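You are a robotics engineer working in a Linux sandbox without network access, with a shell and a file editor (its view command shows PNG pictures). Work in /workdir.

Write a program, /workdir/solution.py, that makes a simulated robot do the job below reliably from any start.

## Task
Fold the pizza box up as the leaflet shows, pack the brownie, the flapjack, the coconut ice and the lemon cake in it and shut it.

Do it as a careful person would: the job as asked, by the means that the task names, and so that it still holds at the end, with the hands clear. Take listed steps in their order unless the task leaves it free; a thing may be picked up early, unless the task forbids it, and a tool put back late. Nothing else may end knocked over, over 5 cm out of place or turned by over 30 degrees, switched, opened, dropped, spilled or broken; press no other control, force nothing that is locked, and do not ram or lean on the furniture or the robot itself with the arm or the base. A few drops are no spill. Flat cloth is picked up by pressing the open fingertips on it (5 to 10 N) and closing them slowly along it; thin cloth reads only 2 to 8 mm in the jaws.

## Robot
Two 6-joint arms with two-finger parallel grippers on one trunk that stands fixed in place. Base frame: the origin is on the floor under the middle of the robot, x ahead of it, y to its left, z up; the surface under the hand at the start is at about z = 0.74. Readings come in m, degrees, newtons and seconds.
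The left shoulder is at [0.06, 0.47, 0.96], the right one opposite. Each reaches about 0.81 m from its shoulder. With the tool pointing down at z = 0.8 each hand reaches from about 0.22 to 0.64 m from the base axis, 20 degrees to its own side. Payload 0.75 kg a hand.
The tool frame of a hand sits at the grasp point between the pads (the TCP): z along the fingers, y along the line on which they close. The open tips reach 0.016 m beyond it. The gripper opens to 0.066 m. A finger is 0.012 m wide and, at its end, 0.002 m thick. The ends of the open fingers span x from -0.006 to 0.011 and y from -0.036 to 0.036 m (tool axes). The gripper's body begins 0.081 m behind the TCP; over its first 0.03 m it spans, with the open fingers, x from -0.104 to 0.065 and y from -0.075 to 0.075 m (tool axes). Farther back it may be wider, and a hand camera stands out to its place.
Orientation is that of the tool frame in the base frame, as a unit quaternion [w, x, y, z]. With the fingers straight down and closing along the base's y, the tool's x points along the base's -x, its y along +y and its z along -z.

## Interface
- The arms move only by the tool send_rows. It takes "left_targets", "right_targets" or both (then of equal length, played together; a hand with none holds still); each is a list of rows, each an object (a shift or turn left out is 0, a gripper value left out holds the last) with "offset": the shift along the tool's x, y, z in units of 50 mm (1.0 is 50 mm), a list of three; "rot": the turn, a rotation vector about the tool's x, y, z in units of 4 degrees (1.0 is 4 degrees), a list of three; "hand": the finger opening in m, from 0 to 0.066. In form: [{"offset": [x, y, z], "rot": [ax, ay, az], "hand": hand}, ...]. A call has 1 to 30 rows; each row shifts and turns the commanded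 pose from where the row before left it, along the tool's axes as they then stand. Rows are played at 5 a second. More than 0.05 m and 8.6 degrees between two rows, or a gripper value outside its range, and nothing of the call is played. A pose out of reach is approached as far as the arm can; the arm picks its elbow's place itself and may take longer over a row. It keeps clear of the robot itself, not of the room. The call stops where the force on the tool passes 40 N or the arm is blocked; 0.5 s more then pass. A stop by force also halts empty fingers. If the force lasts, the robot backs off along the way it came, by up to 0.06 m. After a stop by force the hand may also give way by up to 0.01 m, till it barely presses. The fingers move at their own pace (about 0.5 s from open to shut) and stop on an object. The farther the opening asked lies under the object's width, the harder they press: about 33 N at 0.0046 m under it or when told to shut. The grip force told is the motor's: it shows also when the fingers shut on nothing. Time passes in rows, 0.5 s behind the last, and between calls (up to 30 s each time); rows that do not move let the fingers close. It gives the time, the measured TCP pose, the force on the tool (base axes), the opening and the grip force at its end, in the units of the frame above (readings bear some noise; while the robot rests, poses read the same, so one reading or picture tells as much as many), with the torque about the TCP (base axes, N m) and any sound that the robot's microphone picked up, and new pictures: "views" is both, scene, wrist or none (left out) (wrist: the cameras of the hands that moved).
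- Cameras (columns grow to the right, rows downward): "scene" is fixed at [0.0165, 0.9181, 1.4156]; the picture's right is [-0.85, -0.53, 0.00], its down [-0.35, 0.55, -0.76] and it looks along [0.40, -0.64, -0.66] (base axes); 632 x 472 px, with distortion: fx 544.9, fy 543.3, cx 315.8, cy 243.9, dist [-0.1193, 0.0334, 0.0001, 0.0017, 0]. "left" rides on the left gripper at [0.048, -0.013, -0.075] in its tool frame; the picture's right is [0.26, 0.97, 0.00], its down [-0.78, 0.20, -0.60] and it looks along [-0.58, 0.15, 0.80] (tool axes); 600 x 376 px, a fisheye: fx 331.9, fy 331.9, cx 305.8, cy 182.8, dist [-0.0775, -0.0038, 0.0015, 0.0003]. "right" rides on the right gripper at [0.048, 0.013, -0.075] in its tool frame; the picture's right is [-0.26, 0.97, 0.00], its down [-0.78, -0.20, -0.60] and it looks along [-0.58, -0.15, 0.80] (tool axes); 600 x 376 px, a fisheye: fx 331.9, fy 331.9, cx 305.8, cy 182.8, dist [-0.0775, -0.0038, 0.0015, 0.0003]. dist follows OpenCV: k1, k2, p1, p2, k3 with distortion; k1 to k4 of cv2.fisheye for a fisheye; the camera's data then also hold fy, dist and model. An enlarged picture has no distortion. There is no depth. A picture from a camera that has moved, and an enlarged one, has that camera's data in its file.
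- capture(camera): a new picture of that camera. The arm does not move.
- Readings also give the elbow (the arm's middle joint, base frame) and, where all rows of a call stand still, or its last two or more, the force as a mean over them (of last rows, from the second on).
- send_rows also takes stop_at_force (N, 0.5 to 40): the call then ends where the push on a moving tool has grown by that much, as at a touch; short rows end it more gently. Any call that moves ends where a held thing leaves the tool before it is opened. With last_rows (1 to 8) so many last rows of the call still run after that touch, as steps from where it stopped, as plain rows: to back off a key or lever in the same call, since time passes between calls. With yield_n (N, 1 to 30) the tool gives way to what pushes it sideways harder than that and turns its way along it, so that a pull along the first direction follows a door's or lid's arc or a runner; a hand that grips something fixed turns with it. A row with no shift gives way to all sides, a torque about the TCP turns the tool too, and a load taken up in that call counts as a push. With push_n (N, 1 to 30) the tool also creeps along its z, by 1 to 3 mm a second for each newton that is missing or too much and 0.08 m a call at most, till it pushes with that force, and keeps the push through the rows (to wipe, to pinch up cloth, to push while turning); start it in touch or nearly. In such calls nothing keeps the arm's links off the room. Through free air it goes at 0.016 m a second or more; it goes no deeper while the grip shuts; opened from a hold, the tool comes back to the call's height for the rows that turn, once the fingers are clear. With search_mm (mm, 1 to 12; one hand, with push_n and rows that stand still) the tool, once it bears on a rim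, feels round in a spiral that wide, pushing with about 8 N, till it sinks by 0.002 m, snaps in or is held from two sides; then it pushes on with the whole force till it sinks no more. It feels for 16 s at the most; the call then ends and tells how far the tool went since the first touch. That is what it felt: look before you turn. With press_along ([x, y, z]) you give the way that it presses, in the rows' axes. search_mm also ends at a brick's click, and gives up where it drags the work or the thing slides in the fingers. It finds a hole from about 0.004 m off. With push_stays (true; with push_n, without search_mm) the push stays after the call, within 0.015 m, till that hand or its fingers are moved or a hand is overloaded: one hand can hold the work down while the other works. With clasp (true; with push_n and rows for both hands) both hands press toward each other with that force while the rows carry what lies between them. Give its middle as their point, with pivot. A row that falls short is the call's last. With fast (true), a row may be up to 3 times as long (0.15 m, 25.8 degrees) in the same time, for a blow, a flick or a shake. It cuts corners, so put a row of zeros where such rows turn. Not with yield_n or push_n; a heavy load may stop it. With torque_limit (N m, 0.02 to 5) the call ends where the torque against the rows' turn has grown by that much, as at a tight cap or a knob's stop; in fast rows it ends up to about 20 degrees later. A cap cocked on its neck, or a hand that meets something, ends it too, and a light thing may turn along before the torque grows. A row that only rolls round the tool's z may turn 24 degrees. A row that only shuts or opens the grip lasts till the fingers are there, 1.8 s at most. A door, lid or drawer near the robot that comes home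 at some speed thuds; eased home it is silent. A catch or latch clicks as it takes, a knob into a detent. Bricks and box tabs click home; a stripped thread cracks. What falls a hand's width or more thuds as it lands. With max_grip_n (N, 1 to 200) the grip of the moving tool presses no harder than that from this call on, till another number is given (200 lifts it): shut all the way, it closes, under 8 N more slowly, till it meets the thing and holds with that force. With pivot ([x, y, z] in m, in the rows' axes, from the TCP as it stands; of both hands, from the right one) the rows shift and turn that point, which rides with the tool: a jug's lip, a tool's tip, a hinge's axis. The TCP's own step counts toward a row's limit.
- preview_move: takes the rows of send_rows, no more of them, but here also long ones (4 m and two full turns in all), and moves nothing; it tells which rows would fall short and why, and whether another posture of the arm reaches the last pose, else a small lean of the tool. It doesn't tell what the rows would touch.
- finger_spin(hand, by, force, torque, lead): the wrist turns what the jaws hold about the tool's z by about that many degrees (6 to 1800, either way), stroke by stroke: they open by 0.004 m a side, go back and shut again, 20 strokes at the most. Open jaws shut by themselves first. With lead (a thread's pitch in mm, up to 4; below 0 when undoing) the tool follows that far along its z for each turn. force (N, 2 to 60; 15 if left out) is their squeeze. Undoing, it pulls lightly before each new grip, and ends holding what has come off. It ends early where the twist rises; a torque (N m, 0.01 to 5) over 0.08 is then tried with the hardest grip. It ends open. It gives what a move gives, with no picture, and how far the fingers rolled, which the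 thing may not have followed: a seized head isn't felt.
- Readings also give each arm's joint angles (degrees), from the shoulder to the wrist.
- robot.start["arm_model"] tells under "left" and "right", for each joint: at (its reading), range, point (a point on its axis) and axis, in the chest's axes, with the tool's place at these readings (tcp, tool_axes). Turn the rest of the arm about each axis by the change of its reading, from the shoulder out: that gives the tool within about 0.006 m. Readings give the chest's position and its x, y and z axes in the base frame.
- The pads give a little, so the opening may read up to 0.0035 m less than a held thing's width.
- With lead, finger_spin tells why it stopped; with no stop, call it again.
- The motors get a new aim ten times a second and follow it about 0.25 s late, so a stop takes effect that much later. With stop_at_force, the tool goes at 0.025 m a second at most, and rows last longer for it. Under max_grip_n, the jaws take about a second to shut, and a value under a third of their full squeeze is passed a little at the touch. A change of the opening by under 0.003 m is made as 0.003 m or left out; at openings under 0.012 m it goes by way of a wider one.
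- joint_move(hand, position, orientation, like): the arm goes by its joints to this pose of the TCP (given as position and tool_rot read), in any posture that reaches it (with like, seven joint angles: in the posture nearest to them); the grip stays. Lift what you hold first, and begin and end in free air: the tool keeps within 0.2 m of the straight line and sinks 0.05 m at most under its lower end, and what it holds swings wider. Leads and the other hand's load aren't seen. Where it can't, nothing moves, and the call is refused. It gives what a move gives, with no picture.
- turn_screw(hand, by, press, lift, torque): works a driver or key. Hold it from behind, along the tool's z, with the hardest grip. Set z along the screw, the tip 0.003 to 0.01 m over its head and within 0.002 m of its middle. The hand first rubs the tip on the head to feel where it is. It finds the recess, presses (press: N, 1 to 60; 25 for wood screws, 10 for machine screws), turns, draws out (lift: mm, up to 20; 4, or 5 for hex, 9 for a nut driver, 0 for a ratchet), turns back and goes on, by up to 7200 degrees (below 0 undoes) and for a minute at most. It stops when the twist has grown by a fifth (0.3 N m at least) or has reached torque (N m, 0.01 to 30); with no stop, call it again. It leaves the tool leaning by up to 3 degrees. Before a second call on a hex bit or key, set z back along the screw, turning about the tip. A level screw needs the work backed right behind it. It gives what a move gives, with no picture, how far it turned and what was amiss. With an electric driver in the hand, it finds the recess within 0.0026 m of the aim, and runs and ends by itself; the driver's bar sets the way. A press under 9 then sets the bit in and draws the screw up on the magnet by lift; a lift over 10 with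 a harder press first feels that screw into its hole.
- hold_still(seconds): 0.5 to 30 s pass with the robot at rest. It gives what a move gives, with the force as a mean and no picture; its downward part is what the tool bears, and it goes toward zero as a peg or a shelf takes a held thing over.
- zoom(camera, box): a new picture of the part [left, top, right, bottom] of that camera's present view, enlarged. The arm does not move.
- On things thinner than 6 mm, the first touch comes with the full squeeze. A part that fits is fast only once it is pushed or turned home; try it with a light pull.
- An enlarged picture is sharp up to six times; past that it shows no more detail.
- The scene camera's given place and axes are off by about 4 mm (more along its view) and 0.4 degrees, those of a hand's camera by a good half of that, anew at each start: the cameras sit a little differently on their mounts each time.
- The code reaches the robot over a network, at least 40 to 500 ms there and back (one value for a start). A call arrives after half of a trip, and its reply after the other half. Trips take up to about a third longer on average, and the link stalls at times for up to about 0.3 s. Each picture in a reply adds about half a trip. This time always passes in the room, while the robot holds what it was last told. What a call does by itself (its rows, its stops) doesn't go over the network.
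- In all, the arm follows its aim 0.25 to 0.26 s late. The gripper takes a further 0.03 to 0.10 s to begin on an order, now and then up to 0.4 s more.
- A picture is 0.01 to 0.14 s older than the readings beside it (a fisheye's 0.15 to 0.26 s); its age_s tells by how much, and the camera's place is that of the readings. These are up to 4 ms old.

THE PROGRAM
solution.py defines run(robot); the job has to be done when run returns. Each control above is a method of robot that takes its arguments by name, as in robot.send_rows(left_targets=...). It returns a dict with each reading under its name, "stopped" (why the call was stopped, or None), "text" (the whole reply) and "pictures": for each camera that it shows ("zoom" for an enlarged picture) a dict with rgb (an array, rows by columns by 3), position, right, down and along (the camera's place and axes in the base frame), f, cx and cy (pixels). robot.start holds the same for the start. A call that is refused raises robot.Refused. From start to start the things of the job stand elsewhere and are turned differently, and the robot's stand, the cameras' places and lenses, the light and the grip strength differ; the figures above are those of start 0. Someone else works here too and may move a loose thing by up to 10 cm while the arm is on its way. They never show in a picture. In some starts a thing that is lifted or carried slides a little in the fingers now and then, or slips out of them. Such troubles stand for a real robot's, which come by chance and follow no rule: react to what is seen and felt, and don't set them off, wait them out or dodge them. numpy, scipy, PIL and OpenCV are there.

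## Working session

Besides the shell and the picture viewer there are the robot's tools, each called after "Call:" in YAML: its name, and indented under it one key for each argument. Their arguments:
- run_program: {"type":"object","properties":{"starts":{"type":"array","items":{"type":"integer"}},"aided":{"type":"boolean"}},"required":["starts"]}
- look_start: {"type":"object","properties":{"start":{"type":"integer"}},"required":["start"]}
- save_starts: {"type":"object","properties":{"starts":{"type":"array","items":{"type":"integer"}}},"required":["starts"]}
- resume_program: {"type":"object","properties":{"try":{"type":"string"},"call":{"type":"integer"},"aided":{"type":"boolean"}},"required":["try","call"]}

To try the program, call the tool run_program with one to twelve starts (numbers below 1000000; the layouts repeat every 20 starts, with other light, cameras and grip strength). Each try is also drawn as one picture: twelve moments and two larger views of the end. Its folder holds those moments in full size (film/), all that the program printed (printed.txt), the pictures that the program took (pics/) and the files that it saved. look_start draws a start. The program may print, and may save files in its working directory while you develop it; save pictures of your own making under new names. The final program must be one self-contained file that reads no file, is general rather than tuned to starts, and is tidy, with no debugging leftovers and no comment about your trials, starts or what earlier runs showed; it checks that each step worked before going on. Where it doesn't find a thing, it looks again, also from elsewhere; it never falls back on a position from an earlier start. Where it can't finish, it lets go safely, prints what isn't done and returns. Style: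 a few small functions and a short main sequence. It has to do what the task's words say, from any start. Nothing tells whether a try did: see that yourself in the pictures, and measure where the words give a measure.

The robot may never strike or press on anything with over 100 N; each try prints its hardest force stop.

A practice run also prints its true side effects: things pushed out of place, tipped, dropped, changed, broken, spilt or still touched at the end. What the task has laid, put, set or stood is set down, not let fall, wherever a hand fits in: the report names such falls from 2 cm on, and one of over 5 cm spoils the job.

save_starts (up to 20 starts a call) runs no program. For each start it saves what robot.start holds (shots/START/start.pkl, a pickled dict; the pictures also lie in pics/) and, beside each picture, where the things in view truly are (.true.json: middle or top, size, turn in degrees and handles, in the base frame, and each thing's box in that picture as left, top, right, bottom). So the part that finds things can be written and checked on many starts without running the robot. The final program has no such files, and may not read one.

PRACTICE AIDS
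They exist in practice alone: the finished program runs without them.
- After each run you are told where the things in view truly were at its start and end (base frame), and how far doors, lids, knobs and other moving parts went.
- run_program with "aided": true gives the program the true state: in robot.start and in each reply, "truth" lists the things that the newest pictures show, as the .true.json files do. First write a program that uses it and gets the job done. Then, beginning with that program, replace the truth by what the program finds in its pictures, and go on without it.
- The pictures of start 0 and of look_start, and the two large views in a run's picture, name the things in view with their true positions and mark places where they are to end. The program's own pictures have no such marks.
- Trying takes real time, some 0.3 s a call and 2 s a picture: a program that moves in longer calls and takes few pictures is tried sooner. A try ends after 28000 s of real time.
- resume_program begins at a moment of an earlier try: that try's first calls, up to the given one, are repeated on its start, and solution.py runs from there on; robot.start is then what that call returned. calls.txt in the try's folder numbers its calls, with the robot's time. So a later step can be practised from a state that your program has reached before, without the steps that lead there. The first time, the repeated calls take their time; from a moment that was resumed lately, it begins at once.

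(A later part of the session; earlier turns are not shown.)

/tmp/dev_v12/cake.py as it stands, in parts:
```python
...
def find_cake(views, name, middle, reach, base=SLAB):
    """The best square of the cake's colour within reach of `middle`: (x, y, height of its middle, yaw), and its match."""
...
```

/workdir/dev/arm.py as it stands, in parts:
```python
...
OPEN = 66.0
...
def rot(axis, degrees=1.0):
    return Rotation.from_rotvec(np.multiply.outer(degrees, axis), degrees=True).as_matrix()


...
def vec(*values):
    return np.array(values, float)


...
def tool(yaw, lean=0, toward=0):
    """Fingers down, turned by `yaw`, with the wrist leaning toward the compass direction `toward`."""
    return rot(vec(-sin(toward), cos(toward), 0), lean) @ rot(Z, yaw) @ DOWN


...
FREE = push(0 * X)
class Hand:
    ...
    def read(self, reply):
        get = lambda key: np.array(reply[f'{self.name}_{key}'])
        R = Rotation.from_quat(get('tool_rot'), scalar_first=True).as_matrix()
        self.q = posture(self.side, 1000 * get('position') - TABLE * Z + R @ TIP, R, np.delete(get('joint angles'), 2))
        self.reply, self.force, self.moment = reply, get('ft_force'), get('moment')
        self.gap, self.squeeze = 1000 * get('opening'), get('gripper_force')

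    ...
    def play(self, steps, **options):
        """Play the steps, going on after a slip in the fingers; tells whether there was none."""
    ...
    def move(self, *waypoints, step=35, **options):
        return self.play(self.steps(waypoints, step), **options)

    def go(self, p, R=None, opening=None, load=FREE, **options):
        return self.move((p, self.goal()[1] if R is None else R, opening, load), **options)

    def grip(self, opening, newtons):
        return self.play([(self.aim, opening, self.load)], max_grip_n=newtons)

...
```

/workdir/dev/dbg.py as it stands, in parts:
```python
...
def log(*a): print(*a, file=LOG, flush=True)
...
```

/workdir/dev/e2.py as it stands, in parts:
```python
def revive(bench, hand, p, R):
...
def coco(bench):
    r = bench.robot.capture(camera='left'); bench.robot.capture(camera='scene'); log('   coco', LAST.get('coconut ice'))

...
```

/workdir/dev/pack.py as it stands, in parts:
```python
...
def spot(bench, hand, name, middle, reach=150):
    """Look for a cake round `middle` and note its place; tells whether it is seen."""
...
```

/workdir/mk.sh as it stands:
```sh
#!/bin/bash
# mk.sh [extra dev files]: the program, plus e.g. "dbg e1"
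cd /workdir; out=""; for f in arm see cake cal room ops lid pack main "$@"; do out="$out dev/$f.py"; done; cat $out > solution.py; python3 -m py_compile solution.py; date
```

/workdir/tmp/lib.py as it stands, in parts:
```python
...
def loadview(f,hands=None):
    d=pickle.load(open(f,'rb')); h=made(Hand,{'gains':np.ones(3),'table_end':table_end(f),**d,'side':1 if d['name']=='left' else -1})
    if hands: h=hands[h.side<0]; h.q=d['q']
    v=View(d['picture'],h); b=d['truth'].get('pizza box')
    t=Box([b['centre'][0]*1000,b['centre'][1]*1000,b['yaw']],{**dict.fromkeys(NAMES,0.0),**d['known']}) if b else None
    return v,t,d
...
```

```bash
cd /workdir; grep "RES\|STOP\|coco\|TROUBLE" runs/078_start215/log.txt | cut -c1-200
```

```text
  STOP 906 stopped in row 1 (left hand): the held thing left the tool; the commanded pose is now the 
  MOVED coconut ice [0.341, -0.083, 0.795] [0.34, -0.078, 0.762] -135.0 0
RES 42 200 1 42.3/1.3 42.3/0.9 42.3/1.1 42.3/1.2 42.0/0.1 42.0/0.0
  STOP 919 stopped in row 1 (left hand): the held thing left the tool; the commanded pose is now the 
  MOVED coconut ice [0.341, -0.079, 0.789] [0.341, -0.079, 0.76] -135.0 0
RES 42 200 5 41.8/2.0 41.8/1.8 41.8/1.9 41.8/1.5 41.8/0.0 41.8/0.0
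  MOVED coconut ice [0.34, -0.079, 0.792] [0.339, -0.076, 0.759] -135.0 0
RES 41 200 1 41.2/1.8 41.2/1.9 41.2/1.9 41.2/1.9 40.9/0.0 40.9/0.0
  STOP 940 stopped in row 5 (left hand): the held thing left the tool; the commanded pose is now the 
  MOVED coconut ice [0.341, -0.078, 0.793] [0.34, -0.079, 0.764] -135.0 0
RES 41 200 5 41.2/1.1 41.2/0.7 41.2/1.5 41.2/1.1 40.9/0.1 40.9/0.1
  STOP 952 stopped in row 5 (left hand): the held thing left the tool; the commanded pose is now the 
  MOVED coconut ice [0.339, -0.078, 0.79] [0.339, -0.077, 0.76] -135.0 0
RES 40 200 5 39.4/2.5 39.4/1.7 39.4/2.2 39.4/2.1 40.0/0.0 40.0/0.0
  STOP 964 stopped in row 1 (left hand): the held thing left the tool; the commanded pose is now the 
  MOVED coconut ice [0.341, -0.08, 0.794] [0.34, -0.078, 0.762] -135.0 0
RES 40 200 1 40.3/1.8 40.3/1.0 40.3/1.6 40.3/1.8 40.0/0.1 40.0/0.1
  MOVED coconut ice [0.34, -0.082, 0.792] [0.338, -0.08, 0.761] -135.0 1
RES 41 8 1 40.9/1.8 40.9/1.2 40.9/1.4 40.9/1.0 41.8/0.0 41.8/0.0
  STOP 987 stopped in row 1 (left hand): the held thing left the tool; the commanded pose is now the 
  MOVED coconut ice [0.343, -0.081, 0.793] [0.342, -0.08, 0.763] -135.0 0
RES 40 8 1 40.6/8.0 39.7/2.1 39.7/1.2 39.7/2.0 41.8/0.1 38.9/0.1
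  MOVED coconut ice [0.344, -0.081, 0.795] [0.342, -0.078, 0.761] -134.0 1
RES 41 200 3 41.2/0.7 41.2/1.2 41.2/1.1 41.2/1.5 40.9/0.0 40.9/0.1
  STOP 1008 stopped in row 3 (left hand): the held thing left the tool; the commanded pose is now the 
  MOVED coconut ice [0.341, -0.08, 0.792] [0.34, -0.079, 0.761] -135.0 0
RES 40.5 200 3 39.7/1.7 39.7/1.8 39.7/2.1 39.7/1.6 40.6/0.0 40.6/0.0
  STOP 1021 stopped in row 1 (left hand): the held thing left the tool; the commanded pose is now the 
  MOVED coconut ice [0.342, -0.08, 0.794] [0.341, -0.078, 0.76] -135.0 0
RES 41 200 3 41.2/1.0 40.9/0.8 40.9/0.9 40.9/1.1 40.9/0.1 40.9/0.1
  STOP 1032 stopped in row 3 (left hand): the held thing left the tool; the commanded pose is now the 
  MOVED coconut ice [0.342, -0.082, 0.794] [0.34, -0.08, 0.762] -135.0 1
RES 40.5 200 3 40.6/1.1 40.6/1.6 40.6/1.2 40.6/1.2 40.6/0.1 40.6/0.0
   coco {'name': 'coconut ice', 'centre': [0.34, -0.08, 0.759], 'size': [0.048, 0.048, 0.022], 'yaw': -135.0, 'tilt': 0, 'foot_top_z': [0.748, 0.769]}
```

```bash
cd /workdir && cat >> dev/e2.py <<'E'

def expC(bench):
    hand, rng = bench.left, np.random.default_rng(1)
    p, R = vec(345, -78, 19), tool(-45, 24, 135)
    revive(bench, hand, p, R)
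    for c, n in eval(open('/workdir/dev/exp.txt').read()):
        out = []
        hand.grip(c, n); out.append((hand.gap, hand.squeeze))
        for _ in range(2):
            hand.play([(hand.aim, None, FREE)] * 2); out.append((hand.gap, hand.squeeze))
        hand.go(p + 30 * Z, R); out.append((hand.gap, hand.squeeze))
        turn = rng.uniform(-6, 6)
        hand.go(p + Z, rot(Z, turn) @ R, step=8); out.append((hand.gap, hand.squeeze))
        hand.grip(56, 200)
        hand.go(p + rng.uniform(-4, 4) * R[:, 1], R, OPEN, step=12)
        log('RES', c, n, ' '.join(f'{a:.1f}/{b:.1f}' for a, b in out))
    hand.go(p + 60 * Z, R)
    hand.grip(c, n); log('RES empty', hand.gap, hand.squeeze); hand.play([(hand.aim, None, FREE)] * 2); log('RES empty', hand.gap, hand.squeeze)
    coco(bench)
E
echo "[(41,7)]*7+[(40,7)]*7" > dev/exp.txt; echo "076 raise_lid expC" > dev/resume.txt; ./mk.sh dbg e1 e2
```

```text
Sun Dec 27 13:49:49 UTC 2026
```

Call:
resume_program:
  try: "076_start215"
  call: 994

```text
start 215: the program ran to its end; ended at 1744 s after 125 calls; force stops 0; side effects: pz coconut broken; picture: runs/079_start215/film.png
truly, at the start (base frame, m): pizza box middle [0.295, 0.323, 0.741], turned -2.0 degrees; brownie middle [0.407, -0.15, 0.759], turned -137.0 degrees; pizza box inside top [0.295, 0.325, 0.743], turned -2.0 degrees; flapjack middle [0.469, -0.091, 0.759], turned -136.0 degrees; coconut ice middle [0.338, -0.077, 0.759], turned -133.0 degrees; lemon cake middle [0.401, -0.018, 0.759], turned -137.0 degrees; pizza box right side middle [0.407, 0.32, 0.741], turned to 0.0 degrees (shut 90.0, open 0.0); pizza box right back ear middle [0.41, 0.437, 0.741], turned to 0.0 degrees (shut 90.0, open 0.0); pizza box back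 wall middle [0.298, 0.44, 0.741], turned to -0.0 degrees (shut 90.0, open 0.0); pizza box right front ear middle [0.404, 0.203, 0.741], turned to -0.0 degrees (shut 90.0, open 0.0); pizza box front wall middle [0.292, 0.206, 0.741], turned to -0.0 degrees (shut 90.0, open 0.0); leaflet middle [0.628, 0.344, 0.873], turned -98.0 degrees; pizza box wall top middle [0.291, 0.177, 0.741], turned to -0.0 degrees (shut 90.0, open 0.0); pizza box left side middle [0.183, 0.326, 0.741], turned to 0.0 degrees (shut 90.0, open 0.0); pizza box inner wall middle [0.29, 0.149, 0.741], turned to 0.0 degrees (shut 90.0, open 0.0); pizza box right lid wing middle [0.403, 0.553, 0.741], turned to 0.0 degrees (shut 90.0, open 0.0)
truly, at the end (base frame, m): pizza box middle [0.302, 0.117, 0.741], turned -23.0 degrees; brownie middle [0.257, 0.099, 0.754], turned 157.0 degrees; pizza box inside top [0.302, 0.118, 0.743], turned -23.0 degrees; flapjack middle [0.318, 0.07, 0.754], turned 157.0 degrees; coconut ice middle [0.344, -0.084, 0.759], turned -134.0 degrees; lemon cake middle [0.401, -0.018, 0.759], turned -137.0 degrees; pizza box lid flap middle [0.408, 0.365, 0.898], turned to 52.4 degrees (shut 90.0, open 0.0); pizza box left lid wing middle [0.3, 0.326, 0.843], turned to 84.7 degrees (shut 90.0, open 0.0); pizza box lid middle [0.381, 0.302, 0.825], turned to -0.8 degrees (shut 90.0, open 0.0); pizza box right lid wing middle [0.452, 0.261, 0.843], turned to 93.7 degrees (shut 90.0, open 0.0); feeding bottle middle [0.44, -0.58, 0.793], turned -90.0 degrees; pizza box left back ear middle [0.281, 0.218, 0.767], turned to 96.4 degrees (shut 90.0, open 0.0); pizza box back wall middle [0.346, 0.22, 0.757], turned to 37.7 degrees (shut 90.0, open 0.0); feeding bottle middle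 [0.44, -0.67, 0.793], turned -110.0 degrees; pizza box right back ear middle [0.389, 0.172, 0.768], turned to 96.6 degrees (shut 90.0, open 0.0); pizza box left side middle [0.222, 0.151, 0.767], turned to 89.3 degrees (shut 90.0, open 0.0)
truly, parts that move: pizza box right side turns from 90 (shut) to 0 (open) degrees: 0 at the start, 0 to 88.7 on the way, 88.7 at the end; pizza box right back ear turns from 90 (shut) to 0 (open) degrees: 0 at the start, 0 to 96.6 on the way, 96.6 at the end; pizza box back wall turns from 90 (shut) to 0 (open) degrees: -0 at the start, -0 to 37.7 on the way, 37.7 at the end; pizza box right front ear turns from 90 (shut) to 0 (open) degrees: -0 at the start, -0 to -0 on the way, -0 at the end; pizza box front wall turns from 90 (shut) to 0 (open) degrees: -0 at the start, -0 to 89.6 on the way, 89.6 at the end; pizza box wall top turns from 90 (shut) to 0 (open) degrees: -0 at the start, -0 to 77.2 on the way, 77.2 at the end; pizza box left side turns from 90 (shut) to 0 (open) degrees: 0 at the start, 0 to 89.3 on the way, 89.3 at the end; pizza box inner wall turns from 90 (shut) to 0 (open) degrees: 0 at the start, 0 to 101.8 on the way, 101.8 at the end
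```

```bash
cd /workdir; grep "RES\|STOP\|TROUBLE" runs/079_start215/log.txt | cut -c1-100
```

```text
  STOP 907 stopped in row 2 (left hand): the held thing left the tool; the commanded pose is now the
RES 41 7 42.6/4.3 41.2/1.5 41.2/1.6 41.2/1.7 41.2/1.3
  STOP 915 stopped in row 1 (left hand): the held thing left the tool; the commanded pose is now the
RES 41 7 40.6/2.0 40.6/2.5 40.6/1.3 40.6/2.1 40.6/2.6
RES 41 7 40.9/1.6 40.9/1.5 40.9/1.8 40.9/1.0 40.9/1.4
  STOP 931 stopped in row 1 (left hand): the held thing left the tool; the commanded pose is now the
RES 41 7 40.6/2.1 40.6/2.3 40.6/1.2 40.6/1.7 40.6/1.7
  STOP 941 stopped in row 1 (left hand): the held thing left the tool; the commanded pose is now the
RES 41 7 41.2/4.1 40.3/2.0 40.3/1.8 40.3/2.3 40.3/2.4
  STOP 950 stopped in row 1 (left hand): the held thing left the tool; the commanded pose is now the
RES 41 7 40.9/2.7 40.6/2.0 40.6/2.1 40.6/1.7 40.6/1.8
  STOP 959 stopped in row 1 (left hand): the held thing left the tool; the commanded pose is now the
RES 41 7 41.2/1.7 41.2/1.9 41.2/1.9 40.9/1.8 41.2/1.3
RES 40 7 40.3/1.9 40.3/2.2 40.3/2.3 40.3/2.0 40.3/1.9
  STOP 975 stopped in row 1 (left hand): the held thing left the tool; the commanded pose is now the
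RES 40 7 39.7/4.8 40.3/1.3 40.3/1.5 40.3/0.9 40.3/1.5
  STOP 983 stopped in row 1 (left hand): the held thing left the tool; the commanded pose is now the
RES 40 7 38.9/2.5 38.9/2.1 38.9/1.8 38.9/2.1 38.9/2.2
RES 40 7 40.3/1.1 40.3/1.5 40.3/1.3 40.3/1.1 40.3/1.1
  STOP 999 stopped in row 1 (left hand): the held thing left the tool; the commanded pose is now the
RES 40 7 40.3/0.8 40.3/1.2 40.3/1.0 40.3/1.1 40.3/1.6
RES 40 7 40.3/1.1 40.3/0.9 40.3/1.4 40.3/1.7 40.3/1.2
RES 40 7 40.3/1.9 40.3/1.3 40.3/1.4 40.3/1.1 40.6/2.0
RES empty 39.1 0.1
RES empty 38.9 0.1
```

```bash
cd /workdir && echo "[(36,3)]*14" > dev/exp.txt
```

```text
(no output)
```

Call:
resume_program:
  try: "076_start215"
  call: 994

```text
start 215: the program ran to its end; ended at 1724 s after 107 calls; force stops 0; side effects: none; picture: runs/080_start215/film.png
truly, at the start (base frame, m): pizza box middle [0.295, 0.323, 0.741], turned -2.0 degrees; brownie middle [0.407, -0.15, 0.759], turned -137.0 degrees; pizza box inside top [0.295, 0.325, 0.743], turned -2.0 degrees; flapjack middle [0.469, -0.091, 0.759], turned -136.0 degrees; coconut ice middle [0.338, -0.077, 0.759], turned -133.0 degrees; lemon cake middle [0.401, -0.018, 0.759], turned -137.0 degrees; pizza box right side middle [0.407, 0.32, 0.741], turned to 0.0 degrees (shut 90.0, open 0.0); pizza box right back ear middle [0.41, 0.437, 0.741], turned to 0.0 degrees (shut 90.0, open 0.0); pizza box back wall middle [0.298, 0.44, 0.741], turned to -0.0 degrees (shut 90.0, open 0.0); pizza box right front ear middle [0.404, 0.203, 0.741], turned to -0.0 degrees (shut 90.0, open 0.0); pizza box front wall middle [0.292, 0.206, 0.741], turned to -0.0 degrees (shut 90.0, open 0.0); leaflet middle [0.628, 0.344, 0.873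], turned -98.0 degrees; pizza box wall top middle [0.291, 0.177, 0.741], turned to -0.0 degrees (shut 90.0, open 0.0); pizza box left side middle [0.183, 0.326, 0.741], turned to 0.0 degrees (shut 90.0, open 0.0); pizza box inner wall middle [0.29, 0.149, 0.741], turned to 0.0 degrees (shut 90.0, open 0.0); pizza box right lid wing middle [0.403, 0.553, 0.741], turned to 0.0 degrees (shut 90.0, open 0.0)
truly, at the end (base frame, m): pizza box middle [0.302, 0.117, 0.741], turned -23.0 degrees; brownie middle [0.257, 0.099, 0.754], turned 157.0 degrees; pizza box inside top [0.302, 0.118, 0.743], turned -23.0 degrees; flapjack middle [0.318, 0.07, 0.754], turned 157.0 degrees; coconut ice middle [0.347, -0.085, 0.759], turned -134.0 degrees; lemon cake middle [0.401, -0.018, 0.759], turned -137.0 degrees; pizza box lid flap middle [0.408, 0.365, 0.898], turned to 52.4 degrees (shut 90.0, open 0.0); pizza box left lid wing middle [0.3, 0.326, 0.843], turned to 84.7 degrees (shut 90.0, open 0.0); pizza box lid middle [0.381, 0.302, 0.825], turned to -0.8 degrees (shut 90.0, open 0.0); pizza box right lid wing middle [0.452, 0.261, 0.843], turned to 93.7 degrees (shut 90.0, open 0.0); feeding bottle middle [0.44, -0.58, 0.793], turned -90.0 degrees; pizza box left back ear middle [0.281, 0.218, 0.767], turned to 96.4 degrees (shut 90.0, open 0.0); pizza box back wall middle [0.346, 0.22, 0.757], turned to 37.7 degrees (shut 90.0, open 0.0); feeding bottle middle [0.44, -0.67, 0.793], turned -110.0 degrees; pizza box right back ear middle [0.389, 0.172, 0.768], turned to 96.6 degrees (shut 90.0, open 0.0); pizza box left side middle [0.222, 0.151, 0.767], turned to 89.3 degrees (shut 90.0, open 0.0)
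truly, parts that move: pizza box right side turns from 90 (shut) to 0 (open) degrees: 0 at the start, 0 to 88.7 on the way, 88.7 at the end; pizza box right back ear turns from 90 (shut) to 0 (open) degrees: 0 at the start, 0 to 96.6 on the way, 96.6 at the end; pizza box back wall turns from 90 (shut) to 0 (open) degrees: -0 at the start, -0 to 37.7 on the way, 37.7 at the end; pizza box right front ear turns from 90 (shut) to 0 (open) degrees: -0 at the start, -0 to -0 on the way, -0 at the end; pizza box front wall turns from 90 (shut) to 0 (open) degrees: -0 at the start, -0 to 89.6 on the way, 89.6 at the end; pizza box wall top turns from 90 (shut) to 0 (open) degrees: -0 at the start, -0 to 77.2 on the way, 77.2 at the end; pizza box left side turns from 90 (shut) to 0 (open) degrees: 0 at the start, 0 to 89.3 on the way, 89.3 at the end; pizza box inner wall turns from 90 (shut) to 0 (open) degrees: 0 at the start, 0 to 101.8 on the way, 101.8 at the end
```

```bash
cd /workdir; grep "RES\|STOP\|TROUBLE" runs/080_start215/log.txt | cut -c1-100
```

```text
RES 36 3 44.7/6.3 42.3/3.0 42.3/2.5 42.3/2.0 42.3/2.1
RES 36 3 43.5/5.6 42.3/2.3 42.3/2.5 42.3/2.1 42.3/2.4
RES 36 3 46.1/2.4 42.6/1.8 42.6/2.1 42.6/2.6 42.6/2.5
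RES 36 3 43.8/2.2 40.0/5.6 39.7/4.6 39.7/4.7 39.7/5.1
RES 36 3 45.8/1.7 42.3/2.3 42.3/1.9 42.3/1.9 42.3/2.4
RES 36 3 43.5/5.2 42.3/2.6 42.3/2.2 42.3/2.1 42.3/2.9
RES 36 3 44.7/5.6 42.3/2.1 42.3/2.4 42.3/2.7 42.6/2.7
RES 36 3 43.2/5.0 42.3/2.4 42.3/2.1 42.3/2.3 42.3/2.1
RES 36 3 43.2/4.9 42.3/2.6 42.3/2.0 42.3/2.5 42.3/2.7
RES 36 3 42.9/3.1 42.6/2.4 42.6/2.0 42.6/1.8 42.6/2.6
RES 36 3 45.5/2.2 42.0/2.5 42.3/2.8 42.0/2.6 42.0/2.2
RES 36 3 44.4/8.0 42.6/1.9 42.6/2.2 42.6/2.1 42.6/2.4
RES 36 3 44.1/4.3 40.6/6.4 39.4/5.6 39.4/4.9 39.4/5.6
RES 36 3 43.5/3.5 42.6/1.9 42.6/2.5 42.6/2.4 42.6/2.7
RES empty 34.5 0.1
RES empty 34.5 0.1
```

```bash
cd /workdir && echo "[(41.5,3)]*9+[(41,3)]*9" > dev/exp.txt; python3 - <<'E'
s=open('/workdir/dev/e2.py').read()
s=s.replace("""        for _ in range(2):
            hand.play([(hand.aim, None, FREE)] * 2); out.append((hand.gap, hand.squeeze))
""","""        hand.play([(hand.aim, None, FREE)] * 2); out.append((hand.gap, hand.squeeze))
        hand.grip(c, 200); out.append((hand.gap, hand.squeeze))
""")
open('/workdir/dev/e2.py','w').write(s)
E
./mk.sh dbg e1 e2
```

```text
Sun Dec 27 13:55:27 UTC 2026
```

Call:
resume_program:
  try: "076_start215"
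  call: 994

```text
start 215: the program ran to its end; ended at 1791 s after 173 calls; force stops 0; side effects: pz coconut broken; picture: runs/081_start215/film.png
truly, at the start (base frame, m): pizza box middle [0.295, 0.323, 0.741], turned -2.0 degrees; brownie middle [0.407, -0.15, 0.759], turned -137.0 degrees; pizza box inside top [0.295, 0.325, 0.743], turned -2.0 degrees; flapjack middle [0.469, -0.091, 0.759], turned -136.0 degrees; coconut ice middle [0.338, -0.077, 0.759], turned -133.0 degrees; lemon cake middle [0.401, -0.018, 0.759], turned -137.0 degrees; pizza box right side middle [0.407, 0.32, 0.741], turned to 0.0 degrees (shut 90.0, open 0.0); pizza box right back ear middle [0.41, 0.437, 0.741], turned to 0.0 degrees (shut 90.0, open 0.0); pizza box back wall middle [0.298, 0.44, 0.741], turned to -0.0 degrees (shut 90.0, open 0.0); pizza box right front ear middle [0.404, 0.203, 0.741], turned to -0.0 degrees (shut 90.0, open 0.0); pizza box front wall middle [0.292, 0.206, 0.741], turned to -0.0 degrees (shut 90.0, open 0.0); leaflet middle [0.628, 0.344, 0.873], turned -98.0 degrees; pizza box wall top middle [0.291, 0.177, 0.741], turned to -0.0 degrees (shut 90.0, open 0.0); pizza box left side middle [0.183, 0.326, 0.741], turned to 0.0 degrees (shut 90.0, open 0.0); pizza box inner wall middle [0.29, 0.149, 0.741], turned to 0.0 degrees (shut 90.0, open 0.0); pizza box right lid wing middle [0.403, 0.553, 0.741], turned to 0.0 degrees (shut 90.0, open 0.0)
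truly, at the end (base frame, m): pizza box middle [0.302, 0.117, 0.741], turned -23.0 degrees; brownie middle [0.257, 0.099, 0.754], turned 157.0 degrees; pizza box inside top [0.302, 0.118, 0.743], turned -23.0 degrees; flapjack middle [0.318, 0.07, 0.754], turned 157.0 degrees; coconut ice middle [0.351, -0.09, 0.759], turned -134.0 degrees; lemon cake middle [0.401, -0.018, 0.759], turned -137.0 degrees; pizza box lid flap middle [0.408, 0.365, 0.898], turned to 52.4 degrees (shut 90.0, open 0.0); pizza box left lid wing middle [0.3, 0.326, 0.843], turned to 84.7 degrees (shut 90.0, open 0.0); pizza box lid middle [0.381, 0.302, 0.825], turned to -0.8 degrees (shut 90.0, open 0.0); pizza box right lid wing middle [0.452, 0.261, 0.843], turned to 93.7 degrees (shut 90.0, open 0.0); feeding bottle middle [0.44, -0.58, 0.793], turned -90.0 degrees; pizza box left back ear middle [0.281, 0.218, 0.767], turned to 96.4 degrees (shut 90.0, open 0.0); pizza box back wall middle [0.346, 0.22, 0.757], turned to 37.7 degrees (shut 90.0, open 0.0); feeding bottle middle [0.44, -0.67, 0.793], turned -110.0 degrees; pizza box left side middle [0.222, 0.151, 0.767], turned to 89.3 degrees (shut 90.0, open 0.0); pizza box right back ear middle [0.389, 0.172, 0.768], turned to 96.6 degrees (shut 90.0, open 0.0)
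truly, parts that move: pizza box right side turns from 90 (shut) to 0 (open) degrees: 0 at the start, 0 to 88.7 on the way, 88.7 at the end; pizza box right back ear turns from 90 (shut) to 0 (open) degrees: 0 at the start, 0 to 96.6 on the way, 96.6 at the end; pizza box back wall turns from 90 (shut) to 0 (open) degrees: -0 at the start, -0 to 37.7 on the way, 37.7 at the end; pizza box right front ear turns from 90 (shut) to 0 (open) degrees: -0 at the start, -0 to -0 on the way, -0 at the end; pizza box front wall turns from 90 (shut) to 0 (open) degrees: -0 at the start, -0 to 89.6 on the way, 89.6 at the end; pizza box wall top turns from 90 (shut) to 0 (open) degrees: -0 at the start, -0 to 77.2 on the way, 77.2 at the end; pizza box left side turns from 90 (shut) to 0 (open) degrees: 0 at the start, 0 to 89.3 on the way, 89.3 at the end; pizza box inner wall turns from 90 (shut) to 0 (open) degrees: 0 at the start, 0 to 101.8 on the way, 101.8 at the end
```

```bash
cd /workdir; grep "RES\|STOP\|TROUBLE" runs/081_start215/log.txt | cut -c1-100
```

```text
  STOP 908 stopped in row 1 (left hand): the held thing left the tool; the commanded pose is now the
RES 41.5 3 44.7/6.3 42.3/3.0 41.5/1.0 41.5/1.3 41.5/1.9
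  STOP 915 stopped in row 1 (left hand): the held thing left the tool; the commanded pose is now the
RES 41.5 3 40.3/2.2 40.3/1.6 40.3/2.4 40.3/2.5 40.3/2.2
  STOP 925 stopped in row 2 (left hand): the held thing left the tool; the commanded pose is now the
RES 41.5 3 42.9/1.2 41.5/0.8 41.5/1.1 41.5/1.4 41.5/2.1
  STOP 934 stopped in row 1 (left hand): the held thing left the tool; the commanded pose is now the
RES 41.5 3 41.8/6.2 41.8/1.6 41.5/0.8 41.8/1.4 41.8/1.0
  STOP 943 stopped in row 1 (left hand): the held thing left the tool; the commanded pose is now the
RES 41.5 3 41.5/1.6 41.2/1.4 41.2/1.8 41.2/0.8 41.2/1.7
  STOP 951 stopped in row 1 (left hand): the held thing left the tool; the commanded pose is now the
  STOP 952 stopped (left hand): the held thing left the tool; the commanded pose is now the measured
  STOP 954 stopped in row 1 (left hand): the held thing left the tool; the commanded pose is now the
RES 41.5 3 38.9/22.0 41.5/1.4 41.5/1.8 41.5/1.1 41.5/0.9
  STOP 963 stopped in row 1 (left hand): the held thing left the tool; the commanded pose is now the
  STOP 965 stopped in row 1 (left hand): the held thing left the tool; the commanded pose is now the
RES 41.5 3 40.9/7.5 41.5/0.8 41.5/0.9 41.5/0.9 41.5/1.2
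  STOP 973 stopped in row 1 (left hand): the held thing left the tool; the commanded pose is now the
RES 41.5 3 41.5/1.7 41.5/0.7 41.5/0.9 41.5/0.9 41.5/1.0
  STOP 982 stopped in row 1 (left hand): the held thing left the tool; the commanded pose is now the
RES 41.5 3 41.5/1.0 41.5/1.4 41.5/0.9 41.5/1.0 41.8/2.1
  STOP 991 stopped in row 1 (left hand): the held thing left the tool; the commanded pose is now the
  STOP 992 stopped (left hand): the held thing left the tool; the commanded pose is now the measured
RES 41 3 40.3/1.6 40.3/1.6 40.3/2.3 40.3/1.8 40.6/2.3
  STOP 1001 stopped in row 1 (left hand): the held thing left the tool; the commanded pose is now th
RES 41 3 40.3/5.4 39.4/2.3 39.4/2.6 39.4/2.1 39.4/2.5
  STOP 1010 stopped in row 1 (left hand): the held thing left the tool; the commanded pose is now th
RES 41 3 40.6/4.5 41.2/1.0 41.2/1.3 41.2/1.4 41.2/1.6
  STOP 1019 stopped in row 1 (left hand): the held thing left the tool; the commanded pose is now th
RES 41 3 40.3/5.6 39.4/2.2 39.4/2.2 39.4/2.6 39.4/2.0
RES 41 3 40.9/5.7 39.4/2.3 39.4/2.0 39.4/3.0 39.4/2.6
  STOP 1034 stopped in row 1 (left hand): the held thing left the tool; the commanded pose is now th
RES 41 3 41.5/1.5 41.5/1.4 41.5/1.1 41.5/0.7 41.5/1.1
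  STOP 1044 stopped in row 1 (left hand): the held thing left the tool; the commanded pose is now th
RES 41 3 40.9/3.0 40.3/1.2 40.3/1.5 40.3/1.7 40.3/1.4
  STOP 1052 stopped in row 1 (left hand): the held thing left the tool; the commanded pose is now th
  STOP 1053 stopped (left hand): the held thing left the tool; the commanded pose is now the measure
RES 41 3 41.2/1.4 40.9/1.1 40.9/1.8 40.9/1.3 41.2/1.5
  STOP 1062 stopped in row 1 (left hand): the held thing left the tool; the commanded pose is now th
RES 41 3 40.6/7.4 41.2/1.2 41.2/1.2 41.2/1.8 41.2/1.0
RES empty 42.0 0.1
RES empty 42.0 0.0
```

```bash
cd /workdir && echo "[(36,2.5)]*20+[(36,2)]*20" > dev/exp.txt; python3 - <<'E'
s=open('/workdir/dev/e2.py').read()
s=s.replace("""        hand.grip(c, 200); out.append((hand.gap, hand.squeeze))
""","")
s=s.replace("hand.go(p + 30 * Z, R); out","hand.move((p + 30 * Z, R, None, FREE), (p + vec(0, 60, 50), R, None, FREE), (p + 30 * Z, R, None, FREE), step=20); out")
s=s.replace("hand.go(p + Z, rot","hand.go(p + Z + vec(-0.3, 0.4, 0), rot")
open('/workdir/dev/e2.py','w').write(s)
E
./mk.sh dbg e1 e2
```

```text
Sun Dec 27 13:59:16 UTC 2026
```

Call:
resume_program:
  try: "076_start215"
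  call: 994

```text
start 215: the program ran to its end; ended at 1996 s after 251 calls; force stops 0; side effects: none; picture: runs/082_start215/film.png
truly, at the start (base frame, m): pizza box middle [0.295, 0.323, 0.741], turned -2.0 degrees; brownie middle [0.407, -0.15, 0.759], turned -137.0 degrees; pizza box inside top [0.295, 0.325, 0.743], turned -2.0 degrees; flapjack middle [0.469, -0.091, 0.759], turned -136.0 degrees; coconut ice middle [0.338, -0.077, 0.759], turned -133.0 degrees; lemon cake middle [0.401, -0.018, 0.759], turned -137.0 degrees; pizza box right side middle [0.407, 0.32, 0.741], turned to 0.0 degrees (shut 90.0, open 0.0); pizza box right back ear middle [0.41, 0.437, 0.741], turned to 0.0 degrees (shut 90.0, open 0.0); pizza box back wall middle [0.298, 0.44, 0.741], turned to -0.0 degrees (shut 90.0, open 0.0); pizza box right front ear middle [0.404, 0.203, 0.741], turned to -0.0 degrees (shut 90.0, open 0.0); pizza box front wall middle [0.292, 0.206, 0.741], turned to -0.0 degrees (shut 90.0, open 0.0); leaflet middle [0.628, 0.344, 0.873], turned -98.0 degrees; pizza box wall top middle [0.291, 0.177, 0.741], turned to -0.0 degrees (shut 90.0, open 0.0); pizza box left side middle [0.183, 0.326, 0.741], turned to 0.0 degrees (shut 90.0, open 0.0); pizza box inner wall middle [0.29, 0.149, 0.741], turned to 0.0 degrees (shut 90.0, open 0.0); pizza box right lid wing middle [0.403, 0.553, 0.741], turned to 0.0 degrees (shut 90.0, open 0.0)
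truly, at the end (base frame, m): pizza box middle [0.302, 0.12, 0.741], turned -23.0 degrees; brownie middle [0.258, 0.101, 0.754], turned 157.0 degrees; pizza box inside top [0.303, 0.122, 0.743], turned -23.0 degrees; flapjack middle [0.319, 0.073, 0.754], turned 157.0 degrees; coconut ice middle [0.396, -0.043, 0.757], turned -145.0 degrees; lemon cake middle [0.425, -0.001, 0.759], turned -144.0 degrees; pizza box lid flap middle [0.407, 0.371, 0.896], turned to 52.4 degrees (shut 90.0, open 0.0); pizza box left lid wing middle [0.299, 0.33, 0.842], turned to 84.7 degrees (shut 90.0, open 0.0); pizza box lid middle [0.38, 0.307, 0.824], turned to -0.9 degrees (shut 90.0, open 0.0); pizza box right lid wing middle [0.451, 0.267, 0.842], turned to 93.7 degrees (shut 90.0, open 0.0); feeding bottle middle [0.44, -0.58, 0.793], turned -90.0 degrees; pizza box left back ear middle [0.281, 0.221, 0.767], turned to 96.4 degrees (shut 90.0, open 0.0); pizza box back wall middle [0.345, 0.224, 0.757], turned to 37.3 degrees (shut 90.0, open 0.0); feeding bottle middle [0.44, -0.67, 0.793], turned -110.0 degrees; pizza box right back ear middle [0.389, 0.176, 0.768], turned to 96.6 degrees (shut 90.0, open 0.0); pizza box left side middle [0.222, 0.154, 0.767], turned to 89.3 degrees (shut 90.0, open 0.0)
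truly, parts that move: pizza box right side turns from 90 (shut) to 0 (open) degrees: 0 at the start, 0 to 88.7 on the way, 88.7 at the end; pizza box right back ear turns from 90 (shut) to 0 (open) degrees: 0 at the start, 0 to 96.6 on the way, 96.6 at the end; pizza box back wall turns from 90 (shut) to 0 (open) degrees: -0 at the start, -0 to 37.7 on the way, 37.3 at the end; pizza box right front ear turns from 90 (shut) to 0 (open) degrees: -0 at the start, -0 to -0 on the way, -0 at the end; pizza box front wall turns from 90 (shut) to 0 (open) degrees: -0 at the start, -0 to 89.6 on the way, 89.6 at the end; pizza box wall top turns from 90 (shut) to 0 (open) degrees: -0 at the start, -0 to 77.2 on the way, 77.1 at the end; pizza box left side turns from 90 (shut) to 0 (open) degrees: 0 at the start, 0 to 89.3 on the way, 89.3 at the end; pizza box inner wall turns from 90 (shut) to 0 (open) degrees: 0 at the start, 0 to 101.9 on the way, 101.9 at the end
```

```bash
cd /workdir; grep "RES\|STOP\|TROUBLE" runs/082_start215/log.txt | cut -c1-60
```

```text
RES 36 2.5 44.7/6.3 42.3/3.0 42.3/2.3 42.3/1.8
RES 36 2.5 43.2/5.1 42.3/2.8 42.3/2.3 42.3/2.4
RES 36 2.5 45.8/1.7 42.3/2.4 42.3/2.1 42.3/2.0
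RES 36 2.5 43.8/5.2 42.3/2.5 42.3/2.6 42.3/2.5
RES 36 2.5 45.8/1.3 42.6/2.4 42.6/2.1 42.6/2.8
RES 36 2.5 43.5/6.6 42.3/3.2 42.3/2.9 42.3/2.4
RES 36 2.5 44.7/6.1 42.3/2.5 42.3/2.1 42.3/2.8
RES 36 2.5 43.8/2.0 43.8/1.4 43.8/2.2 43.8/1.4
RES 36 2.5 44.1/5.3 42.3/3.1 42.3/2.1 42.3/3.2
RES 36 2.5 46.1/2.5 42.6/2.0 42.6/2.5 42.6/2.3
  STOP 968 stopped in row 7 (left hand): the held thing left
RES 36 2.5 43.5/2.0 43.2/2.5 35.1/0.1 35.4/0.5
RES 36 2.5 36.8/0.5 36.8/0.1 36.5/0.1 36.5/0.5
RES 36 2.5 35.1/0.1 35.1/0.4 35.1/0.0 35.4/0.6
RES 36 2.5 35.4/0.1 35.4/0.1 35.4/0.1 35.4/0.3
RES 36 2.5 34.5/0.1 34.5/0.2 34.5/0.1 34.5/0.3
RES 36 2.5 36.2/0.6 36.2/0.2 36.0/0.1 36.2/0.2
RES 36 2.5 35.1/1.0 34.8/0.1 34.8/0.0 34.8/0.6
RES 36 2.5 35.4/0.1 35.4/0.0 35.4/0.1 35.4/0.2
RES 36 2.5 35.1/0.2 35.1/0.1 35.1/0.1 35.1/0.3
RES 36 2.5 36.8/0.1 36.8/0.2 36.8/0.0 36.8/0.0
RES 36 2 35.7/0.1 35.7/0.0 35.7/0.0 35.7/0.1
RES 36 2 35.4/0.0 35.4/0.0 35.4/0.1 35.4/0.1
RES 36 2 34.5/0.1 34.5/0.1 34.5/0.1 34.5/0.0
RES 36 2 34.5/0.0 34.5/0.1 34.5/0.0 34.5/0.0
RES 36 2 35.4/0.0 35.4/0.1 35.4/0.1 35.4/0.0
RES 36 2 36.0/0.0 36.0/0.1 36.0/0.1 36.0/0.0
RES 36 2 36.0/0.0 36.0/0.0 36.0/0.1 36.0/0.1
RES 36 2 35.1/0.0 35.1/0.1 35.1/0.0 35.1/0.0
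RES 36 2 35.1/0.0 35.1/0.0 35.1/0.1 35.1/0.0
RES 36 2 35.1/0.1 35.1/0.0 35.1/0.0 35.1/0.0
RES 36 2 36.0/0.0 36.0/0.1 36.0/0.1 36.0/0.1
RES 36 2 34.8/0.0 34.8/0.0 34.8/0.1 34.8/0.1
RES 36 2 34.8/0.0 34.8/0.1 34.8/0.1 34.8/0.1
RES 36 2 34.8/0.0 34.8/0.0 34.8/0.0 34.8/0.1
RES 36 2 34.8/0.1 34.8/0.1 34.8/0.1 34.8/0.1
RES 36 2 34.8/0.1 34.8/0.1 34.8/0.1 34.8/0.0
RES 36 2 34.8/0.1 34.8/0.1 34.8/0.1 34.8/0.1
RES 36 2 34.8/0.0 34.8/0.1 34.8/0.0 34.8/0.1
RES 36 2 34.8/0.0 34.8/0.1 34.8/0.0 34.8/0.1
RES 36 2 36.0/0.1 36.0/0.0 36.0/0.0 36.0/0.0
RES empty 34.8 0.1
RES empty 34.8 0.0
```

```bash
cd /workdir && cat >> dev/e2.py <<'E'

def expD(bench):
    hand, rng = bench.left, np.random.default_rng(2)
    home, R = vec(345, -78, 19), tool(-45, 24, 135)
    revive(bench, hand, home, R)
    p = home
    for c, n in eval(open('/workdir/dev/exp.txt').read()):
        out = []
        hand.grip(c, n); out.append((hand.gap, hand.squeeze))
        hand.play([(hand.aim, None, FREE)] * 2); out.append((hand.gap, hand.squeeze))
        hand.move((p + 40 * Z, R, None, FREE), (p + vec(0, 60, 60), rot(Z, 20) @ R, None, FREE), (home + 40 * Z, R, None, FREE), step=20); out.append((hand.gap, hand.squeeze))
        hand.go(home + Z, rot(Z, rng.uniform(-5, 5)) @ R, step=12); out.append((hand.gap, hand.squeeze))
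        hand.grip(56, 200)
        hand.go(home + 28 * Z, R, OPEN)
        spot(bench, hand, 'coconut ice', home, 40)
        p = bench.cakes['coconut ice'][:3]
        hand.go(p + rng.uniform(-3, 3) * R[:, 1], R, OPEN, step=12)
        log('RES', c, n, ' '.join(f'{a:.1f}/{b:.1f}' for a, b in out))
    hand.go(p + 60 * Z, R)
E
echo "[(36,3)]*45" > dev/exp.txt; echo "076 raise_lid expD" > dev/resume.txt; ./mk.sh dbg e1 e2
```

```text
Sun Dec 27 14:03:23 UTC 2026
```

Call:
resume_program:
  try: "076_start215"
  call: 994

```text
start 215: the program ran to its end; ended at 2155 s after 410 calls; force stops 0; side effects: none; picture: runs/083_start215/film.png
truly, at the start (base frame, m): pizza box middle [0.295, 0.323, 0.741], turned -2.0 degrees; brownie middle [0.407, -0.15, 0.759], turned -137.0 degrees; pizza box inside top [0.295, 0.325, 0.743], turned -2.0 degrees; flapjack middle [0.469, -0.091, 0.759], turned -136.0 degrees; coconut ice middle [0.338, -0.077, 0.759], turned -133.0 degrees; lemon cake middle [0.401, -0.018, 0.759], turned -137.0 degrees; pizza box right side middle [0.407, 0.32, 0.741], turned to 0.0 degrees (shut 90.0, open 0.0); pizza box right back ear middle [0.41, 0.437, 0.741], turned to 0.0 degrees (shut 90.0, open 0.0); pizza box back wall middle [0.298, 0.44, 0.741], turned to -0.0 degrees (shut 90.0, open 0.0); pizza box right front ear middle [0.404, 0.203, 0.741], turned to -0.0 degrees (shut 90.0, open 0.0); pizza box front wall middle [0.292, 0.206, 0.741], turned to -0.0 degrees (shut 90.0, open 0.0); leaflet middle [0.628, 0.344, 0.873], turned -98.0 degrees; pizza box wall top middle [0.291, 0.177, 0.741], turned to -0.0 degrees (shut 90.0, open 0.0); pizza box left side middle [0.183, 0.326, 0.741], turned to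 0.0 degrees (shut 90.0, open 0.0); pizza box inner wall middle [0.29, 0.149, 0.741], turned to 0.0 degrees (shut 90.0, open 0.0); pizza box right lid wing middle [0.403, 0.553, 0.741], turned to 0.0 degrees (shut 90.0, open 0.0)
truly, at the end (base frame, m): pizza box middle [0.302, 0.117, 0.741], turned -23.0 degrees; brownie middle [0.257, 0.099, 0.754], turned 157.0 degrees; pizza box inside top [0.302, 0.118, 0.743], turned -23.0 degrees; flapjack middle [0.318, 0.07, 0.754], turned 157.0 degrees; coconut ice middle [0.339, -0.08, 0.759], turned -139.0 degrees; lemon cake middle [0.401, -0.018, 0.759], turned -136.0 degrees; pizza box lid flap middle [0.408, 0.365, 0.898], turned to 52.4 degrees (shut 90.0, open 0.0); pizza box left lid wing middle [0.3, 0.326, 0.843], turned to 84.7 degrees (shut 90.0, open 0.0); pizza box lid middle [0.381, 0.302, 0.825], turned to -0.8 degrees (shut 90.0, open 0.0); pizza box right lid wing middle [0.452, 0.261, 0.843], turned to 93.7 degrees (shut 90.0, open 0.0); feeding bottle middle [0.44, -0.58, 0.793], turned -90.0 degrees; pizza box left back ear middle [0.281, 0.218, 0.767], turned to 96.4 degrees (shut 90.0, open 0.0); pizza box back wall middle [0.346, 0.22, 0.757], turned to 37.7 degrees (shut 90.0, open 0.0); feeding bottle middle [0.44, -0.67, 0.793], turned -110.0 degrees; pizza box right back ear middle [0.389, 0.172, 0.768], turned to 96.6 degrees (shut 90.0, open 0.0); pizza box left side middle [0.222, 0.151, 0.767], turned to 89.3 degrees (shut 90.0, open 0.0)
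truly, parts that move: pizza box right side turns from 90 (shut) to 0 (open) degrees: 0 at the start, 0 to 88.7 on the way, 88.7 at the end; pizza box right back ear turns from 90 (shut) to 0 (open) degrees: 0 at the start, 0 to 96.6 on the way, 96.6 at the end; pizza box back wall turns from 90 (shut) to 0 (open) degrees: -0 at the start, -0 to 37.7 on the way, 37.7 at the end; pizza box right front ear turns from 90 (shut) to 0 (open) degrees: -0 at the start, -0 to -0 on the way, -0 at the end; pizza box front wall turns from 90 (shut) to 0 (open) degrees: -0 at the start, -0 to 89.6 on the way, 89.6 at the end; pizza box wall top turns from 90 (shut) to 0 (open) degrees: -0 at the start, -0 to 77.2 on the way, 77.2 at the end; pizza box left side turns from 90 (shut) to 0 (open) degrees: 0 at the start, 0 to 89.3 on the way, 89.3 at the end; pizza box inner wall turns from 90 (shut) to 0 (open) degrees: 0 at the start, 0 to 101.8 on the way, 101.8 at the end
```

```bash
cd /workdir; grep "RES\|STOP\|TROUBLE\|UNSEEN" runs/083_start215/log.txt | cut -c9-60 | paste - -
```

```text
 44.7/6.3 42.3/3.0 42.3/2.3 42.3/1.8	 44.1/7.6 42.3/3.0 42.3/2.4 42.3/2.9
 42.9/4.8 42.3/2.3 42.3/2.2 42.3/2.7	 43.2/5.1 42.3/2.7 42.3/2.2 42.3/2.9
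 44.1/7.1 42.3/2.7 42.3/2.9 42.3/2.2	 44.4/8.5 42.3/2.6 42.3/2.1 42.3/2.8
 43.2/4.7 42.3/3.0 42.3/2.9 42.3/2.7	 43.5/8.6 41.8/2.6 41.8/3.0 41.8/2.7
 44.4/4.6 43.5/2.2 40.0/4.7 40.0/4.3	 43.5/0.4 41.5/3.1 41.5/3.4 41.5/3.2
 44.7/1.6 41.5/3.1 41.5/3.2 41.5/2.9	 43.5/5.9 42.3/2.9 42.3/2.0 42.3/2.3
 43.2/5.0 42.6/2.5 42.6/2.7 42.6/2.5	 43.5/6.2 42.3/3.3 42.3/2.6 42.3/2.7
 42.9/4.0 42.3/2.6 42.3/2.5 42.6/3.3	 46.1/1.3 42.6/2.1 42.6/2.3 42.6/2.2
 44.4/4.8 43.5/2.1 40.3/4.5 40.3/4.2	 42.6/4.3 42.3/2.4 42.3/2.3 42.3/3.3
 43.2/4.5 42.3/2.4 42.3/2.7 42.3/2.6	 44.4/6.3 42.3/2.8 42.3/2.7 42.3/2.6
 46.1/0.8 42.6/2.3 42.6/2.7 42.6/2.0	 43.5/2.3 40.6/3.8 40.6/3.7 40.6/4.1
 44.4/4.8 42.9/1.9 42.9/2.2 42.9/2.4	 44.1/3.1 40.3/4.5 40.3/4.0 40.3/4.0
 43.2/5.1 42.3/2.6 42.3/3.1 42.3/2.3	 43.8/5.8 42.3/2.8 42.3/2.2 42.3/2.3
 42.9/4.7 42.3/3.2 42.3/2.5 42.3/1.8	 43.2/5.1 42.3/2.7 42.3/2.7 42.3/2.3
 43.8/6.8 42.3/3.0 42.3/2.5 42.3/2.8	 43.2/4.6 42.3/2.3 42.3/2.2 42.3/2.6
 44.4/5.5 42.3/3.0 42.3/2.8 42.3/2.8	 43.5/6.0 42.3/3.0 42.3/2.4 42.3/2.7
 43.2/5.3 42.3/2.7 42.3/2.7 42.3/2.5	 46.1/1.6 42.6/2.4 42.6/2.5 42.6/2.1
 43.5/1.9 40.6/3.8 40.6/3.9 40.6/4.2	 44.7/1.5 41.5/3.2 41.5/3.4 41.5/3.2
 43.5/6.7 42.0/2.6 41.5/3.4 41.5/4.3	 43.2/5.2 42.3/2.8 42.3/2.4 42.3/2.9
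 44.1/8.0 42.3/2.0 42.3/2.7 42.3/2.7	 44.7/6.0 42.6/1.8 42.6/2.2 42.6/2.7
 44.4/8.1 42.3/2.2 42.3/2.5 42.3/2.4	 46.1/1.8 42.6/2.0 42.6/2.5 42.6/2.5
 43.8/2.9 40.6/4.3 40.6/3.4 40.6/4.2	 43.8/6.3 42.6/2.1 42.6/2.3 42.6/2.1
 43.5/4.4 42.6/1.6 42.6/2.0 42.6/2.2	
```

```bash
cd /workdir && cat > tmp/c2.py <<'E'
from lib import *
import re
full={'brow':'brownie','flap':'flapjack','coco':'coconut ice','lemo':'lemon cake'}
def both(f,name,mid):
    v,t,d=loadview(f); out=[]
    tr=d['truth'][name]; z=1000*tr['centre'][2]-740
    ground=8 if 16<z<22 else 3
    for base in (ground,ground+22):
        c,m=find_cake([v],name,mid,30,base); out.append((m,c))
    return z,v.eye[2],out,1000*np.array(tr['centre'][:2])
res=[]
for d in sorted(glob.glob('/workdir/runs/076_start*'))[::2]:
    for m in re.finditer(r'cake (\w{4}) seen (\d+) (\S+)',open(d+'/log.txt').read()):
        mid=np.array(eval(m[3]),float)
        z,eye,o,tr=both(f'{d}/view{int(m[2]):04d}.pkl',full[m[1]],mid)
        res.append((o[0][0]-o[1][0],o[0][0],m[1],round(z),round(eye),d[-3:],m[2]))
res.sort()
for r in res[:10]: print('%.2f %.2f'%r[:2],*r[2:])
print(len(res),np.median([r[0] for r in res]),min(r[1] for r in res))
for n in (1007,1010,1032):
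    z,eye,o,tr=both(f'/workdir/runs/076_start215/view{n}.pkl','coconut ice',vec(300,88,14)); print(n,z,round(eye),[(round(m,2),c.round()) for m,c in o],tr)
E
cd tmp && time python3 c2.py
```

```text
0.04 0.63 lemo 14 152 179 1011
0.06 0.63 flap 14 151 220 940
0.06 0.69 coco 14 150 179 984
0.07 0.70 lemo 14 173 222 1040
0.07 0.69 flap 14 151 222 986
0.08 0.67 flap 14 154 179 961
0.08 0.59 lemo 14 153 220 994
0.08 0.51 brow 14 149 179 934
0.09 0.56 lemo 14 150 207 1067
0.10 0.69 coco 14 156 207 1034
52 0.19435163216049017 0.4208024525726363
1007 35.0 150 [(np.float64(0.23), array([310., 100.,  14.,  39.])), (np.float64(0.17), array([300.,  85.,  36.,  39.]))] [293.  88.]
1010 35.0 310 [(np.float64(0.71), array([297.,  76.,  14.,  42.])), (np.float64(0.7), array([300.,  86.,  36.,  42.]))] [293.  88.]
1032 35.0 149 [(np.float64(0.54), array([299., 104.,  14.,  39.])), (np.float64(0.55), array([298.,  89.,  36.,  40.]))] [293.  87.]
real	0m25.585s
user	0m25.355s
sys	0m0.306s
```

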